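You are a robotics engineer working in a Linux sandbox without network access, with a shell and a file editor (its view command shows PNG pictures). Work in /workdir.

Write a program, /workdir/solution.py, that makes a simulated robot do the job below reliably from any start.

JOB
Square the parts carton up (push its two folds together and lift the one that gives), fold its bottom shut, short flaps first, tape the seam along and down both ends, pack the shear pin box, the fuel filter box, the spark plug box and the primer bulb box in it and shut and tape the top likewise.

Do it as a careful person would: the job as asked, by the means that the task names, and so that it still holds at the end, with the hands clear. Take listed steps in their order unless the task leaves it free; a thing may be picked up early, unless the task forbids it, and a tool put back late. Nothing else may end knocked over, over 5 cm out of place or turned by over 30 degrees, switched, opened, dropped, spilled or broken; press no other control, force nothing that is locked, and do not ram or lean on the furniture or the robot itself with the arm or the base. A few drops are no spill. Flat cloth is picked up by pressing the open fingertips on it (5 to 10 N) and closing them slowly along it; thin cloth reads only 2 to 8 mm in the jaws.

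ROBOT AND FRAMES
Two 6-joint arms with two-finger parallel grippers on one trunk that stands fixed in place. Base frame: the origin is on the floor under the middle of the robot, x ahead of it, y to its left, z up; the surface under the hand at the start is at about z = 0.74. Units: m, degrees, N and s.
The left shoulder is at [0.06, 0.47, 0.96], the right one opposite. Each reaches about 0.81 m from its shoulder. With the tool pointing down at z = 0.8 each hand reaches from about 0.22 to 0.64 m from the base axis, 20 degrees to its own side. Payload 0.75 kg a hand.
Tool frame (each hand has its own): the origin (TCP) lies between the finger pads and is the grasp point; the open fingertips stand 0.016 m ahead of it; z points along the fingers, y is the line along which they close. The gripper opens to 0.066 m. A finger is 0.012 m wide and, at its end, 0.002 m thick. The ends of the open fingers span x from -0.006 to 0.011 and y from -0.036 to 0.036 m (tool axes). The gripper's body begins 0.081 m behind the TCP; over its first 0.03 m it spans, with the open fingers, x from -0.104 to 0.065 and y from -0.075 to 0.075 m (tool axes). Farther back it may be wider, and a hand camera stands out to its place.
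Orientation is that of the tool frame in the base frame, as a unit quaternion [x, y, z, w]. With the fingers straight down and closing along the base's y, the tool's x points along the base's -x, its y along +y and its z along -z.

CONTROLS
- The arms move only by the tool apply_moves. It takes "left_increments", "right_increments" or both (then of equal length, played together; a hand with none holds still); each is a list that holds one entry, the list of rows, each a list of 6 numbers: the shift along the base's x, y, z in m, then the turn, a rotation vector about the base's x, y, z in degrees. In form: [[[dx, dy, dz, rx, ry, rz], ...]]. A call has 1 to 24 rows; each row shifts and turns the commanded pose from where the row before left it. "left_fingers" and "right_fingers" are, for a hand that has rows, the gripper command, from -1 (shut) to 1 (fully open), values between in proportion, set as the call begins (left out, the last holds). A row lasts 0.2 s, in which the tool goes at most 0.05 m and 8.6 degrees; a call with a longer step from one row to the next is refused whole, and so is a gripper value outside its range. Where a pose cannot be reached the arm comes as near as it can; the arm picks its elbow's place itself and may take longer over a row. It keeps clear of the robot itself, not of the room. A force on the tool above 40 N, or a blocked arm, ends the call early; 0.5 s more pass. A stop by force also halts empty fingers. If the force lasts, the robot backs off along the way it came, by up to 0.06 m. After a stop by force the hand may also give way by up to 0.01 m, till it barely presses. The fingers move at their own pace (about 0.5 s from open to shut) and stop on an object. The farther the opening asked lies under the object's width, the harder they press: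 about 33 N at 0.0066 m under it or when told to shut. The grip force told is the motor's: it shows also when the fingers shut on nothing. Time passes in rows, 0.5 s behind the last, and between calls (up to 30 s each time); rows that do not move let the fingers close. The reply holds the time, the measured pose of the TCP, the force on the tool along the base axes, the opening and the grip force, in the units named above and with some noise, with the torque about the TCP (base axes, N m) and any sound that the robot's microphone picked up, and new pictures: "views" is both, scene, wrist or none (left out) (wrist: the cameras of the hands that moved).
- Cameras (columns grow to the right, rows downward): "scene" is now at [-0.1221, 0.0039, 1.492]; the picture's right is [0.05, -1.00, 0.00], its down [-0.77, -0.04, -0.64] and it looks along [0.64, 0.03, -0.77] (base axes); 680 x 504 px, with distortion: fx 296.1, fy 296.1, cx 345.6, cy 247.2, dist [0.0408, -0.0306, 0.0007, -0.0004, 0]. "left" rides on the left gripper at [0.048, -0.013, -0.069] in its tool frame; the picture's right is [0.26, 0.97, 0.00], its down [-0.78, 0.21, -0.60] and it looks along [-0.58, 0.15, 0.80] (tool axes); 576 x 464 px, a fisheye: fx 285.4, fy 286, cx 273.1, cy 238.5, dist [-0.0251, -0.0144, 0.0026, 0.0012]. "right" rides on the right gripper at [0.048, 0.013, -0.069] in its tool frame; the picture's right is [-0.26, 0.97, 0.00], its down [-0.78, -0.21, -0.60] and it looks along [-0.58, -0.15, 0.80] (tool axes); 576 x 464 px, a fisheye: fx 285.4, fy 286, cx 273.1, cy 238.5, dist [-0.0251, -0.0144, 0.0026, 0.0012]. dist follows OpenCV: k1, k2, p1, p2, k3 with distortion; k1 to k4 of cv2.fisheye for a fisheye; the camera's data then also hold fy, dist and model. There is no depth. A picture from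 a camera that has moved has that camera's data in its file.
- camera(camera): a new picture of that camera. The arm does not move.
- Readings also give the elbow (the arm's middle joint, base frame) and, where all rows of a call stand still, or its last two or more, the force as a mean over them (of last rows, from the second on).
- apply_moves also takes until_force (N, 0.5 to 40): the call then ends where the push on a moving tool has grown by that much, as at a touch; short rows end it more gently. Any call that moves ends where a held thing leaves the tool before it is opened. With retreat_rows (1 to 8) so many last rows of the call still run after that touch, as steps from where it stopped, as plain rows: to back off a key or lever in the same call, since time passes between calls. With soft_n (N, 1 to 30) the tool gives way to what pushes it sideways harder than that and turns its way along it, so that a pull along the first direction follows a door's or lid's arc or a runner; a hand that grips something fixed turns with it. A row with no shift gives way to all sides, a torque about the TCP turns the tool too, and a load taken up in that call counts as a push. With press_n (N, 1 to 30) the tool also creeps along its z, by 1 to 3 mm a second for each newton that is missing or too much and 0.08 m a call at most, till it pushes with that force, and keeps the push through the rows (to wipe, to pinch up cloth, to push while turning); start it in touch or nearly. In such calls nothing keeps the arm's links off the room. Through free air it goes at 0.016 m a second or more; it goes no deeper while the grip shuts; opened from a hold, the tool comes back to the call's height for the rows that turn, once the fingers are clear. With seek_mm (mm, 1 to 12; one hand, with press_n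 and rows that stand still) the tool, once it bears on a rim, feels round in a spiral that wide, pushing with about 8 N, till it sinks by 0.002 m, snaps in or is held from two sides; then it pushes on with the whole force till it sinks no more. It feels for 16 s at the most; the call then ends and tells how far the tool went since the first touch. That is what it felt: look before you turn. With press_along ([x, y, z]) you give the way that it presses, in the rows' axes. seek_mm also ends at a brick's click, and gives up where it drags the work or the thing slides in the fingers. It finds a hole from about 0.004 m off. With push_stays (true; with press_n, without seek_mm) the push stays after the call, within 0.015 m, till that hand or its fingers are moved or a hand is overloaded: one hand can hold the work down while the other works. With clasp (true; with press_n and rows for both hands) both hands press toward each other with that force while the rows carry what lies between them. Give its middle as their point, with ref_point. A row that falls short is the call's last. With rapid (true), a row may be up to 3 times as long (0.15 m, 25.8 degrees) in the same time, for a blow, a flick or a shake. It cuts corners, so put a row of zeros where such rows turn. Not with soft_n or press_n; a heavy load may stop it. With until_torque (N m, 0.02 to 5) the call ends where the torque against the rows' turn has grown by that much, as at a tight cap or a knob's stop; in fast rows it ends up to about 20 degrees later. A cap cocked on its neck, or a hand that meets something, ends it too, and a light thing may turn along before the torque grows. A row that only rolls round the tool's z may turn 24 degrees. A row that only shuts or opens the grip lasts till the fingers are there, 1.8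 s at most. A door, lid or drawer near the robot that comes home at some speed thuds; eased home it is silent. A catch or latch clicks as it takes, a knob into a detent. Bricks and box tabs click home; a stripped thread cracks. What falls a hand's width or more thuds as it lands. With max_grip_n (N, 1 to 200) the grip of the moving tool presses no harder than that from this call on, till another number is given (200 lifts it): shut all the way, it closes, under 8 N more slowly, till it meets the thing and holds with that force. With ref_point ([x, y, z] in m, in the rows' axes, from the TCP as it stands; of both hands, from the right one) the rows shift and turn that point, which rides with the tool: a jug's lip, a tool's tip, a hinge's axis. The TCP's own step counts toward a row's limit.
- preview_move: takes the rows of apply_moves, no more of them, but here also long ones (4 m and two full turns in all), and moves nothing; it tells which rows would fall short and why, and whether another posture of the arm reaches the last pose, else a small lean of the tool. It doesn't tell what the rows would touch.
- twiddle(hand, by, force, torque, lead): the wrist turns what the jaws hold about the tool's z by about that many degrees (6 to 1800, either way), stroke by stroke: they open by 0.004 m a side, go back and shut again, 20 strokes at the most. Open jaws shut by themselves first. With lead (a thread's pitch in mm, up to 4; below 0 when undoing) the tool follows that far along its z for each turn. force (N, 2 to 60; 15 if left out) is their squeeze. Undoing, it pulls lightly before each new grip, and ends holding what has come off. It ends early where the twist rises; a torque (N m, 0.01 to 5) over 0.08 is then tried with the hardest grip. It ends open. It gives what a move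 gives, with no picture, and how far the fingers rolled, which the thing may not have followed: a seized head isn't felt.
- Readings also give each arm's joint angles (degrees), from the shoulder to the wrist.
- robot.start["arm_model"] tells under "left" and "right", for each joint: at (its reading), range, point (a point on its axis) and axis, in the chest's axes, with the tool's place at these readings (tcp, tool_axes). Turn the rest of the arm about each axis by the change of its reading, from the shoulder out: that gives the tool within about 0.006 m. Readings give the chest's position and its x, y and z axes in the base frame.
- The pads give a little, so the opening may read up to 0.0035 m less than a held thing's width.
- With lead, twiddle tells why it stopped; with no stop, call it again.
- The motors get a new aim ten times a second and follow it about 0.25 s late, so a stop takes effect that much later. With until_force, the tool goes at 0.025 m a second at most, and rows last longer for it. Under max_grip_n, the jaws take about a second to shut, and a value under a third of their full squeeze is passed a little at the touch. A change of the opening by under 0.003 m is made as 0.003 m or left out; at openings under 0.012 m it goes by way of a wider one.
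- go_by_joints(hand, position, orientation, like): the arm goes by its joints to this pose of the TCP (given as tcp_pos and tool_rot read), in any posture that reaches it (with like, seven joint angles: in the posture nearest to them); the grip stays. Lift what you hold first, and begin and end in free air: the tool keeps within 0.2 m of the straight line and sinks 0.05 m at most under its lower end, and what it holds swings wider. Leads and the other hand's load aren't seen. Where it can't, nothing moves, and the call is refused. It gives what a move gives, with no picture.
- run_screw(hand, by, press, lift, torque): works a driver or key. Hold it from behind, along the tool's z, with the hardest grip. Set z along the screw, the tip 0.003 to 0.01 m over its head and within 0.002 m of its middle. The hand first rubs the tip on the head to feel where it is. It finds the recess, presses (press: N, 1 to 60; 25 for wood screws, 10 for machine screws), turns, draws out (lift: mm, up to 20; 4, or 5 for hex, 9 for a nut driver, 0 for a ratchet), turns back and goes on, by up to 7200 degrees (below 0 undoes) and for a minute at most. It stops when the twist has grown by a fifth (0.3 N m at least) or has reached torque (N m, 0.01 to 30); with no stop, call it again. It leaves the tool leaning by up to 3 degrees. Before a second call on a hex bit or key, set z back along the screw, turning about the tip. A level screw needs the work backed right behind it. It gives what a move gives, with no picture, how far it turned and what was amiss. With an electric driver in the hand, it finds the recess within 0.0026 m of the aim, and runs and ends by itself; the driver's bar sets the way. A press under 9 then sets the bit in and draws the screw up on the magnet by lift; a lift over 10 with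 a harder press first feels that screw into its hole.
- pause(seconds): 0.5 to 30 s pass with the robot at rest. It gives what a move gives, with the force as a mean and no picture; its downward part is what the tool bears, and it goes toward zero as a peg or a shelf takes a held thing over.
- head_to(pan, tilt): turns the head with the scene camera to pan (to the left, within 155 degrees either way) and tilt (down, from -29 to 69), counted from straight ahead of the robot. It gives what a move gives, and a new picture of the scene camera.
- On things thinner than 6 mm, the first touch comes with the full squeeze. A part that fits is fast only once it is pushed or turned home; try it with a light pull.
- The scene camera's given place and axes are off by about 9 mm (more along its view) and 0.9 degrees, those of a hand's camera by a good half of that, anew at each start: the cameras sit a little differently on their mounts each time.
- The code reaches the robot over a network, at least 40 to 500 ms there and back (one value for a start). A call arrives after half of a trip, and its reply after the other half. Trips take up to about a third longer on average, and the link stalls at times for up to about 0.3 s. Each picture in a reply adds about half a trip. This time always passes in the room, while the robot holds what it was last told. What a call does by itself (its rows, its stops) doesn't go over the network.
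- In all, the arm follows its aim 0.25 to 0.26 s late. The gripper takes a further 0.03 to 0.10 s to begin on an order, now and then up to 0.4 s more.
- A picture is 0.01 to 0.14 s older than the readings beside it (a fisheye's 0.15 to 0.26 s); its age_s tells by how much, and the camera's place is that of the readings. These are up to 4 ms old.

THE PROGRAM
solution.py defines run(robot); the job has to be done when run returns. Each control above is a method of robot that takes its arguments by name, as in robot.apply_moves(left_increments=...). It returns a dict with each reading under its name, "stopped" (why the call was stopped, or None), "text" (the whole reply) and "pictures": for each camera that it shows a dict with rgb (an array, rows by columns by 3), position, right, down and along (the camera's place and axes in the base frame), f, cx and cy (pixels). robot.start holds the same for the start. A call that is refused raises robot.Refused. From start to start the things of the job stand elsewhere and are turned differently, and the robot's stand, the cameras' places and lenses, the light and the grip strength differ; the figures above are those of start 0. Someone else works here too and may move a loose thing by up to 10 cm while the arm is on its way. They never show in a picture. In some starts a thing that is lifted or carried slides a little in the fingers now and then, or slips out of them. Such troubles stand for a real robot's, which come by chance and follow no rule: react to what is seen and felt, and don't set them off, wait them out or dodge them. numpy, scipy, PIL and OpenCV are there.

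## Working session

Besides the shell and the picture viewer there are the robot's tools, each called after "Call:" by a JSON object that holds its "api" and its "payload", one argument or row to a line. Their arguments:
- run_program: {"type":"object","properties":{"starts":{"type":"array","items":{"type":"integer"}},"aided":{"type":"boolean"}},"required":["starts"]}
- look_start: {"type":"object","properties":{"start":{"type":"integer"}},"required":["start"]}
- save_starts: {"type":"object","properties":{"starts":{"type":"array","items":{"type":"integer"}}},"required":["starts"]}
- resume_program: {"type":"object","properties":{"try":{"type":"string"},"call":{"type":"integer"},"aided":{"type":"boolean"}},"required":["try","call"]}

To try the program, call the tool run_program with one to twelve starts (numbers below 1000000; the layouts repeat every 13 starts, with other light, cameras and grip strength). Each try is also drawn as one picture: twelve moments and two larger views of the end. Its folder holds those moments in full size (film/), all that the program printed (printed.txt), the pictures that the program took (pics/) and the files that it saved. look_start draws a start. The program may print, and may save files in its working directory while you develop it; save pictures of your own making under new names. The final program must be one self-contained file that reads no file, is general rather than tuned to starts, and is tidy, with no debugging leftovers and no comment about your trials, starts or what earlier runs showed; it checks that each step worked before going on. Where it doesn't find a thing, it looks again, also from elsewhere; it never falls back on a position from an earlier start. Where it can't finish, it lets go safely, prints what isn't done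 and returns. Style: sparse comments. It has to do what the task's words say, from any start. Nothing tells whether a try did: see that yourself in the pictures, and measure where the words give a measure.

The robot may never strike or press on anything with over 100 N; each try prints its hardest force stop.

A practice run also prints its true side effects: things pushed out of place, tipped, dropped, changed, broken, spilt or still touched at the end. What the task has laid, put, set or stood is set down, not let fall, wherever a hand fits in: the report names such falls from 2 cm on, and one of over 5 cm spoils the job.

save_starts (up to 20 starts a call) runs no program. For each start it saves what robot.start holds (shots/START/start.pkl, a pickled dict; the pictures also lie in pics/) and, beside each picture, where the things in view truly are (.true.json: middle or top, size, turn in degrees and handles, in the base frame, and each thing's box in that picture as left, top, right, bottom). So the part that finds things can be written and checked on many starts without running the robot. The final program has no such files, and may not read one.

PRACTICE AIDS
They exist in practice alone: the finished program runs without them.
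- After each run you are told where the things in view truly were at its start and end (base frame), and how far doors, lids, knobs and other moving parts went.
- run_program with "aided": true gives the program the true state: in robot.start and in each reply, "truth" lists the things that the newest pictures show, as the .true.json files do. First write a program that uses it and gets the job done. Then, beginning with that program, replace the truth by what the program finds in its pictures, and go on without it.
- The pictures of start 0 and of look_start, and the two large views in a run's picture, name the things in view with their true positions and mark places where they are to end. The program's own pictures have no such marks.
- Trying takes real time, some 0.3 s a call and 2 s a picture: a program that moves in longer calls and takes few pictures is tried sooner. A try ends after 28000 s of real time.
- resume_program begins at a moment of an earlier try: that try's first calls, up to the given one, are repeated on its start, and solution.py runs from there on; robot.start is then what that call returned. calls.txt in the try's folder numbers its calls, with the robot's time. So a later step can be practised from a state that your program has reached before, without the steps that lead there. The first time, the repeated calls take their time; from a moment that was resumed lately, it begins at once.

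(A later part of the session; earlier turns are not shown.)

View /workdir/tmp/m.png

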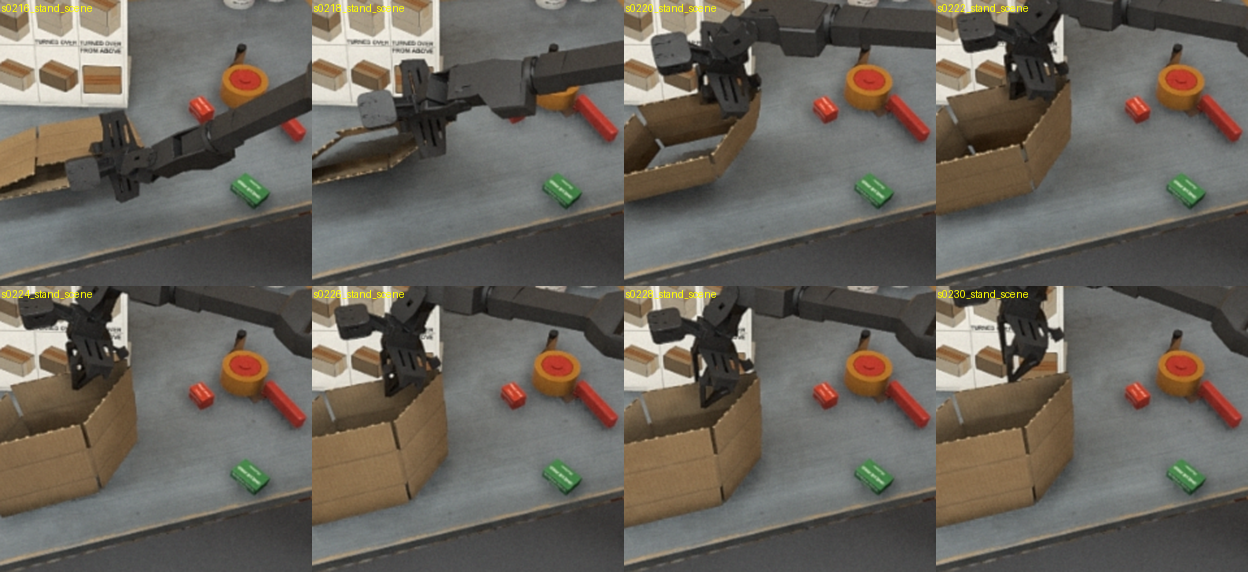

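```bash
cd /workdir && ls && ls dev && wc -l dev/core.py dev/see.py dev/work.py dev/plan.py dev/job.py
```

```text
cfg.sh
dev
dry.py
last.sh
mos.py
pics
rep.sh
runs
sc.sh
scan1.py
scan2.py
scan3.py
shots
solution.py
start0
tmp
__pycache__
ba.py
bot.py
cfg.json
chk.py
chk2.py
core.py
data.py
dbg.py
design.py
drive.py
dry2.py
e1.py
e10.py
e11.py
e12.py
e13.py
e14.py
e15.py
e16.py
e17.py
e18.py
e19.py
e2.py
e20.py
e21.py
e22.py
e23.py
e3.py
e4.py
e5.py
e6.py
e7.py
e8.py
e9.py
ed.py
exp_cal.py
fit1.py
fit2.py
fit3.py
fit4.py
job.py
kin.py
old
plan.py
see.py
t1.py
t10.py
t11.py
t12.py
t13.py
t14.py
t15.py
t16.py
t17.py
t2.py
t3.py
t4.py
t5.py
t6.py
t7.py
t8.py
t9.py
unfold.py
work.py
  483 dev/core.py
  408 dev/see.py
  562 dev/work.py
  273 dev/plan.py
  295 dev/job.py
 2021 total
```

```bash
cd /workdir && cat dev/core.py
```

```text
import cv2
import numpy as np
from scipy.optimize import least_squares
from scipy.spatial.transform import Rotation

# ---------------------------------------------------------------- geometry

X, Y, Z = np.eye(3)
HANDS = ('left', 'right')
SIDE = {'left': 1, 'right': -1}


class Failed(Exception):
    pass


class Stopped(Failed):
    pass


def vec(*v):
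    return np.array(v, float)


def norm(v):
    return np.linalg.norm(v, axis=-1)


def unit(v):
    v = np.asarray(v, float)
    return v / norm(v)[..., None]


def skew(v):
    return np.cross(np.eye(3), np.asarray(v)[..., None, :])


def rot(axis, deg):
    return cv2.Rodrigues(axis * np.radians(deg))[0]


def turn(v):
    return rot(v, 1)


def turn_of(R):
    return np.degrees(Rotation.from_matrix(R).as_rotvec())


def wrap(a, period=360):
    return (a + period / 2) % period - period / 2


def heading(v):
    return np.degrees(np.arctan2(v[1], v[0]))


def cosd(a):
    return np.cos(np.radians(a))


def sind(a):
    return np.sin(np.radians(a))


def frame(z, x):
    z = unit(z)
    x = unit(x - z * (x @ z))
    return np.column_stack([x, np.cross(z, x), z])


DOWN = frame(-Z, -X)


def aim(head, tilt=0, roll=0):
    """Tool tilted from straight down toward a heading, then rolled about its own axis."""
    return rot(Z, head) @ rot(Y, -tilt) @ DOWN @ rot(Z, roll)


# ---------------------------------------------------------------- arm model

UPPER, BEND, FORE, HAND = np.hypot(.3, .06), np.degrees(np.arctan2(.06, .3)), .3, .1997
LEVEL = frame(X, -Z)
LIMITS = np.array([[-175, 175], [-104, 70], [2, 178], [-175, 175], [-105, 126], [-175, 175.]])


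def shoulder(hand):
    return vec(.06, .47 * SIDE[hand], .96)


def chain(hand, q):
    """Tool pose, and the axis and a point of every joint."""
    s, top = SIDE[hand], shoulder(hand)
    waist = rot(Z, -s * q[0])
    elbow = top + waist @ rot(Y, q[1] + BEND)[:, 2] * UPPER
    fore = waist @ rot(Y, q[1] + q[2] - 90)
    wrist = elbow + fore[:, 0] * FORE
    rolled = fore @ rot(X, -s * q[3])
    R = rolled @ rot(Y, q[4]) @ rot(X, -s * q[5]) @ LEVEL
    axes = np.array([-s * Z, waist[:, 1], waist[:, 1], -s * fore[:, 0], rolled[:, 1], -s * R[:, 2]])
    return wrist + R[:, 2] * HAND, R, axes, np.array([top, top, elbow, wrist, wrist, wrist])


def forward(hand, q):
    return chain(hand, q)[:2]


def other_wrist(q):
    return q * (1, 1, 1, 1, -1, 1) + (0, 0, 0, 180, 0, 180)


def inverse(hand, p, R, near=None):
    """Joint angles nearest to `near` (wrist bent down without it), or None beyond the arm's length."""
    s, w = SIDE[hand], p - R[:, 2] * HAND - shoulder(hand)
    d = norm(w)
    if not .05 < d < UPPER + FORE - 1e-4:
        return None
    q1 = -s * heading(w)
    q2 = np.degrees(np.arctan2(np.hypot(w[0], w[1]), w[2])
                    - np.arccos((UPPER ** 2 + d * d - FORE ** 2) / (2 * UPPER * d))) - BEND
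    q3 = 180 - np.degrees(np.arccos((UPPER ** 2 + FORE ** 2 - d * d) / (2 * UPPER * FORE))) + BEND
    M = (rot(Z, -s * q1) @ rot(Y, q2 + q3 - 90)).T @ R @ LEVEL.T
    q = vec(q1, q2, q3, -s * np.degrees(np.arctan2(M[1, 0], -M[2, 0])),
            np.degrees(np.arccos(np.clip(M[0, 0], -1, 1))), -s * np.degrees(np.arctan2(M[0, 1], M[0, 2])))
    if near is None:
        return q
    return min((near + wrap(a - near) for a in (q, other_wrist(q))), key=lambda a: norm(a - near))


def margin(q):
    return -99 if q is None else min((q - LIMITS[:, 0]).min(), (LIMITS[:, 1] - q).min())


def weight_torques(hand, q):
    p, R, axes, at = chain(hand, q)
    top, elbow, wrist = at[1:4]
    masses = [(.8, top + .7 * (elbow - top), 1), (.35, elbow + .4 * (wrist - elbow), 2),
              (.4, elbow + .8 * (wrist - elbow), 3), (.25, wrist + .04 * R[:, 2], 4),
              (.55, wrist + R @ vec(-.01, 0, .1), 5)]
    return sum((axes * np.cross(c - at, -9.81 * m * Z)).sum(1) * (np.arange(6) <= last) for m, c, last in masses)


def trail(hand, q, way):
    """How far the soft joints rest from their command, given the way each last moved."""
    load = weight_torques(hand, q)
    sag = vec(0, .11, -.41, 0, .1, 0) + vec(0, .19, .133, .94, .5, 0) * load
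    return sag - way * (vec(.17, .55, .3, .2, .2, .25) + vec(0, .078, 0, 0, 0, 0) * np.abs(load))


STIFFNESS = vec(2.75, 4.6, 4.0, 1.25, 1.4, .4)
FREE = np.zeros(6)


def wrench(force, lever):
    return np.r_[force, np.cross(lever, force)]


class Arm:
    offset = mount = bias = way = push = FREE
    load = 0, np.zeros(3)

    def __init__(self, hand):
        self.hand = hand
        self.q = self.sent = None

    def command(self, q, way):
        p, R, axes, at = chain(self.hand, q)
        w = self.push + wrench(self.load[0] * Z, R @ self.load[1])
        give = (axes * (np.cross(p - at, w[:3]) + w[3:])).sum(1) / STIFFNESS
        return forward(self.hand, q - self.offset - trail(self.hand, q, way) + self.bias + give)


def reading(reply, hand):
    return (np.array(reply[hand + '_tcp_pos']), Rotation.from_quat(reply[hand + '_tool_rot']).as_matrix(),
            np.delete(reply[hand + '_joint angles'], 2))


def corrected(hand, p, R, q, offset):
    (p0, R0), (p1, R1) = forward(hand, q), forward(hand, q + offset)
    return p + p1 - p0, R1 @ R0.T @ R


class View:
    """A hand camera's picture with its calibrated place."""

    def __init__(self, hand, picture, reply):
        self.hand, self.rgb = hand, picture['rgb']
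        self.f, self.c = vec(picture['f'], picture.get('fy', picture['f'])), vec(picture['cx'], picture['cy'])
        self.dist = np.array(picture['dist'], float)
        self.read = reading(reply, hand)
        self.width = reply[hand + '_gripper_width']
        axes = np.column_stack([picture[k] for k in ('right', 'down', 'along')])
        p, R, _ = self.read
        self.seat = R.T @ (picture['position'] - p), R.T @ Rotation.from_matrix(axes).as_matrix()
        self.place(np.zeros(6), np.zeros(6))

    def place(self, offset, mount):
        p, R = self.tool = corrected(self.hand, *self.read, offset)
        self.p = p + R @ (self.seat[0] + mount[:3])
        self.R = R @ turn(mount[3:]) @ self.seat[1]
        return self

    def bend(self, t):
        return 1 + np.polyval(np.r_[self.dist[::-1], 0], t * t)

    def project(self, points):
        c = (points - self.p) @ self.R
        r = norm(c[..., :2]) + 1e-12
        t = np.minimum(np.arctan2(r, c[..., 2]), 1.5)
        return c[..., :2] * (t * self.bend(t) / r)[..., None] * self.f + self.c

    def bearing(self, pixels):
        m = (pixels - self.c) / self.f
        r = t = norm(m) + 1e-12
        for _ in range(6):
            t = r / self.bend(t)
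        return np.concatenate([m * (np.sin(t) / r)[..., None], np.cos(t)[..., None]], -1)

    def on_level(self, pixels, z):
        ray = self.bearing(pixels) @ self.R.T
        return self.p + ray * ((z - self.p[2]) / ray[..., 2])[..., None]


class Robot:
    """Moves the hands through true poses, making up for joint offsets, sag and friction."""

    def __init__(self, robot):
        self.api, self.reply, self.heard = robot, robot.start, []
        self.arm = {h: Arm(h) for h in HANDS}
        for h in HANDS:
            self.resync(h)

    def call(self, name, **args):
        self.reply = getattr(self.api, name)(**args)
        self.heard += [line for line in self.reply['text'].splitlines() if line.startswith('heard')]
        return self.reply

    def has_heard(self, sound):
        return any(sound in line for line in self.heard)

    def joints(self, hand):
        return reading(self.reply, hand)[2] + self.arm[hand].offset

    def pose(self, hand):
        return corrected(hand, *reading(self.reply, hand), self.arm[hand].offset)

    def goal(self, hand):
        return forward(hand, self.arm[hand].q)

    def width(self, hand):
        return self.reply[hand + '_gripper_width']

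    def resync(self, hand):
        arm = self.arm[hand]
        arm.q, arm.way, arm.bias, arm.push = self.joints(hand), FREE, FREE, FREE
        arm.sent = arm.command(arm.q, 0)

    def anchor(self, hand, q):
        """Go by joints, which also makes the controller's aim known exactly."""
        arm = self.arm[hand]
        arm.q, arm.way, arm.bias, arm.push = q, FREE, FREE, FREE
        p, R = arm.sent = arm.command(q, 0)
        self.call('go_by_joints', hand=hand, position=p.tolist(),
                  orientation=Rotation.from_matrix(R).as_quat().tolist(), like=np.insert(q, 2, 0).tolist())

    def play(self, tracks, fingers=None, hold=2, **extra):
        """Run joint tracks of equal length together."""
        aims = {}
        for h, track in tracks.items():
            arm, aims[h] = self.arm[h], []
            for stop in track:
                q, arm.push = stop[:6], stop[6:] if len(stop) > 6 else FREE
                arm.way = np.clip(arm.way + (q - arm.q) / .15, -1, 1)
                arm.q = q
                aims[h].append(arm.command(q, arm.way))
            aims[h] += aims[h][-1:] * (hold - 1) + [arm.command(arm.q, 0)] * (hold > 0)
        rows = {h: [] for h in tracks}
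        for step in zip(*aims.values()):
            moves = {}
            for h, (p, R) in zip(aims, step):
                arm = self.arm[h]
                moves[h] = np.r_[p - arm.sent[0], turn_of(R @ arm.sent[1].T)]
                arm.sent = p, R
            n = 1 + int(max(max(norm(m[:3]) / .049, norm(m[3:]) / 8.5) for m in moves.values()))
            for h in rows:
                rows[h] += [(moves[h] / n).tolist()] * n
        grips = {h + '_fingers': float(v) for h, v in (fingers or {}).items()}
        for i in range(0, len(rows[h]), 24):
            self.call('apply_moves', **{h + '_increments': [r[i:i + 24]] for h, r in rows.items()}, **grips, **extra)
            if self.reply['stopped']:
                for h in tracks:
                    self.resync(h)
                raise Stopped(self.reply['stopped'])

    def trace(self, paths, step=.02, spin=6):
        """Joint tracks along straight lines through each hand's poses, which may carry a push."""
        q, push = {h: self.arm[h].q for h in paths}, {h: self.arm[h].push for h in paths}
        tracks = {h: [] for h in paths}
        for poses in zip(*paths.values()):
            legs = {}
            for h, (p, R, *rest) in zip(paths, poses):
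                p0, R0 = forward(h, q[h])
                legs[h] = p0, R0, p - p0, turn_of(R @ R0.T), (rest[0] if rest else FREE) - push[h]
            n = 1 + int(max(max(norm(d) / step, norm(w) / spin, norm(f[:3]) / 3)
                            for _, _, d, w, f in legs.values()) - 1e-6)
            for h, (p0, R0, d, w, f) in legs.items():
                for t in np.arange(1, n + 1) / n:
                    q[h], push[h] = inverse(h, p0 + t * d, turn(t * w) @ R0, q[h]), push[h] + f / n
                    if margin(q[h]) < 0:
                        raise Failed(f'the {h} hand does not reach {np.round(p0 + t * d, 3)}')
                    tracks[h].append(np.r_[q[h], push[h]])
        return tracks

    def follow(self, paths, step=.02, spin=6, **extra):
        self.play(self.trace(paths, step, spin), **extra)

    def move(self, hand, p=None, R=None, push=FREE, grip=None, **extra):
        p0, R0 = self.goal(hand)
        pose = p0 if p is None else p, R0 if R is None else R, push
        self.follow({hand: [pose]}, fingers=None if grip is None else {hand: grip}, **extra)

    def shift(self, hand, by, **extra):
        self.move(hand, self.goal(hand)[0] + by, **extra)

    def between(self, start, goal):
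        """Tracks that run straight in joint space."""
        n = 1 + int(max((np.abs(q - start[h]) / vec(4, 4, 5, 7, 7, 8)).max() for h, q in goal.items()))
        return {h: np.linspace(start[h], q, n + 1)[1:] for h, q in goal.items()}

    def settle(self, *hands, within=.001):
        """Trim the command till hands that hang free are where they should be."""
        for _ in range(3):
            off = [h for h in hands if norm(self.pose(h)[0] - self.goal(h)[0]) > within]
            if not off:
                return
            for h in off:
                arm = self.arm[h]
                miss = inverse(h, *self.goal(h), arm.q) - inverse(h, *self.pose(h), arm.q)
                arm.way = np.clip(miss / .1, -1, 1)
                arm.bias = np.clip(arm.bias + .6 * miss, -3, 3)
            self.play({h: [self.arm[h].q] for h in off}, hold=3)

    def look(self, *hands):
        reply = self.call('pause', seconds=.5)
        return [View(h, self.api.camera(camera=h)['pictures'][h], reply).place(self.arm[h].offset, self.arm[h].mount)
                for h in hands]


# ---------------------------------------------------------------- calibration

SURVEY = [(.27, .45, 1.08, -10, -10, 0), (.26, .40, 1.08, 80, 55, 130), (.35, .16, 1.04, 80, 60, 100),
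          (.40, .35, 1.12, 40, 55, -150), (.38, .15, 1.06, -30, -20, 20), (.30, .20, 1.12, 40, -10, 30),
          (.25, .29, 1.12, -10, 65, -150), (.32, .17, 1.03, -30, 60, 140), (.40, .17, 1.05, -20, -20, -110),
          (.40, .32, 1.06, 35, -20, 0)]


def survey_joints(hand, x, y, z, head, tilt, roll):
    s = SIDE[hand]
    return inverse(hand, vec(x, s * y, z), aim(-s * head, tilt, -s * roll))


def survey(bot):
    views = []
    for k, stop in enumerate(SURVEY):
        targets = {h: survey_joints(h, *stop) for h in HANDS}
        if k == 0:
            for h in HANDS:
                p, R = bot.goal(h)
                bot.move(h, vec(p[0], p[1], 1.08), grip=1, step=.04, hold=0)
                bot.anchor(h, targets[h])
        else:
            bot.play(bot.between({h: bot.arm[h].q for h in HANDS}, targets))
        views += bot.look(*HANDS)
    return views


def clear_pixels(views):
    """Where pictures taken with open fingers show the room, not the fingers or the lens rim."""
    bright = np.array([cv2.GaussianBlur(v.rgb.max(2), (0, 0), 1) for v in views])
    level = np.median(bright, 0)
    return level > .5 * np.percentile(level, 80)


def feature_tracks(views, features, tolerance):
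    parent = {}

    def root(a):
        while parent.setdefault(a, a) != a:
            parent[a] = a = parent[parent[a]]
        return a

    for i, (rays, marks) in enumerate(features):
        for j, (rays2, marks2) in enumerate(features[:i]):
            alike = marks @ marks2.T
            best = alike.argmax(1)
            gap = 1 - np.partition(alike, -2, 1)[:, -2:]
            a = np.flatnonzero((alike.argmax(0)[best] == np.arange(len(best))) & (gap[:, 1] < .58 * gap[:, 0]))
            n = np.cross(unit(views[j].p - views[i].p), rays[a] @ views[i].R.T)
            a = a[np.abs((n * (rays2[best[a]] @ views[j].R.T)).sum(1)) < tolerance * np.maximum(norm(n), .2)]
            if tolerance > .02 and len(a) > 10:
                flat = [r[:, :2] / r[:, 2:] for r in (rays[a], rays2[best[a]])]
                keep = cv2.findEssentialMat(*flat, np.eye(3), cv2.RANSAC, .999, .005)[1]
                a = a[keep[:, 0] > 0] if keep is not None else a[:0]
            if len(a) > 8:
                for k in a:
                    first = root((i, k))
                    parent[first] = root((j, best[k]))
    groups = {}
    for a in list(parent):
        groups.setdefault(root(a), []).append(a)
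    groups = [g for g in groups.values() if len(g) > 2 and len({i for i, _ in g}) == len(g)]
    seen = [(i, n, features[i][0][k]) for n, g in enumerate(groups) for i, k in g]
    if len(groups) < 60:
        raise Failed('the cameras show too little to calibrate the arms')
    return [np.array(column) for column in zip(*seen)]


def adjust(views, state, cam, point, rays):
    """Bundle adjustment of joint offsets, camera mounts and a small slack of every view."""
    n, m = len(views), point.max() + 1
    sigma = np.r_[([3] * 6 + [.005] * 3 + [.5] * 3) * 2, ([.0005] * 3 + [.07] * 3) * n]

    def total(index, size, values):
        out = np.zeros((size,) + values.shape[1:])
        np.add.at(out, index, values)
        return out

    points = None
    for k in range(16):
        chain_rule = np.zeros((n, 6, len(state)))
        for i, v in enumerate(views):
            a, own = 12 * HANDS.index(v.hand), slice(24 + 6 * i, 30 + 6 * i)
            v.place(state[a:a + 6], state[a + 6:a + 12] + state[own])
            _, R, axes, at = chain(v.hand, v.read[2] + state[a:a + 6])
            chain_rule[i, :, a:a + 6] = np.radians(np.c_[np.cross(axes, v.p - at), axes].T)
            chain_rule[i, :, a + 6:a + 12] = chain_rule[i, :, own] = np.kron(np.diag([1, np.radians(1)]), R)
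        eyes = np.array([v.p for v in views])[cam]
        r = np.einsum('nij,nj->ni', np.array([v.R for v in views])[cam], rays)
        if points is None:
            across = np.eye(3) - r[:, :, None] * r[:, None]
            points = np.linalg.solve(total(point, m, across) + 1e-9 * np.eye(3),
                                     total(point, m, across @ eyes[..., None]))[..., 0]
        far = norm(points[point] - eyes)
        u = (points[point] - eyes) / far[:, None]
        miss = (u - r)[..., None]
        w = ((far > .1) / (1 + (norm(u - r) / max(.002, .04 * .65 ** k)) ** 2) / .002 ** 2)[:, None, None]
        by_point = (np.eye(3) - u[:, :, None] * u[:, None]) / far[:, None, None]
        by_cam = np.concatenate([-by_point, skew(r)], 2)
        wp, wc = w * by_point.transpose(0, 2, 1), w * by_cam.transpose(0, 2, 1)
        spread = np.linalg.inv(total(point, m, wp @ by_point) + 30 * np.eye(3))
        pull = total(point, m, wp @ miss)[..., 0]
        link = np.zeros((n, 6, m, 3))
        link[cam, :, point] = wc @ by_point
        eased = np.einsum('nimj,mjk->nimk', link, spread).reshape(6 * n, -1)
        link, J = link.reshape(6 * n, -1), chain_rule.reshape(6 * n, -1)
        H = -eased @ link.T
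        for i, block in enumerate(total(cam, n, wc @ by_cam)):
            H[6 * i:6 * i + 6, 6 * i:6 * i + 6] += block
        g = total(cam, n, wc @ miss).ravel() - eased @ pull.ravel()
        step = -np.linalg.solve(J.T @ H @ J + np.diag(sigma ** -2), J.T @ g + state / sigma ** 2)
        points = points - np.einsum('mij,mj->mi', spread, pull + (link.T @ J @ step).reshape(m, 3))
        state = state + step
    good = norm(u - r) < .004
    return state, points[np.bincount(point, good) > 2], good.mean()


def calibrate(views):
    """Joint offsets and camera mounts of both arms, and the points seen in the room."""
    sift = cv2.SIFT_create(1500, contrastThreshold=.02, enable_precise_upscale=True)
    clear = {h: clear_pixels([v for v in views if v.hand == h]) for h in HANDS}
    features = []
    for v in views:
        mask = cv2.erode(clear[v.hand].astype(np.uint8), np.ones((9, 9)))
        spots, marks = sift.detectAndCompute(cv2.cvtColor(v.rgb, cv2.COLOR_RGB2GRAY), mask)
        small = np.array([s.size < 12 for s in spots])
        features.append((v.bearing(np.array([s.pt for s in spots])[small]),
                         np.sqrt(marks / marks.sum(1, keepdims=True))[small]))
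    state = np.zeros(24 + 6 * len(views))
    for tolerance in (.2, .007):
        state, points, share = adjust(views, state, *feature_tracks(views, features, tolerance))
    if share < .6:
        raise Failed('the pictures do not agree on the calibration of the arms')
    return state[:24].reshape(2, 2, 6), points
```

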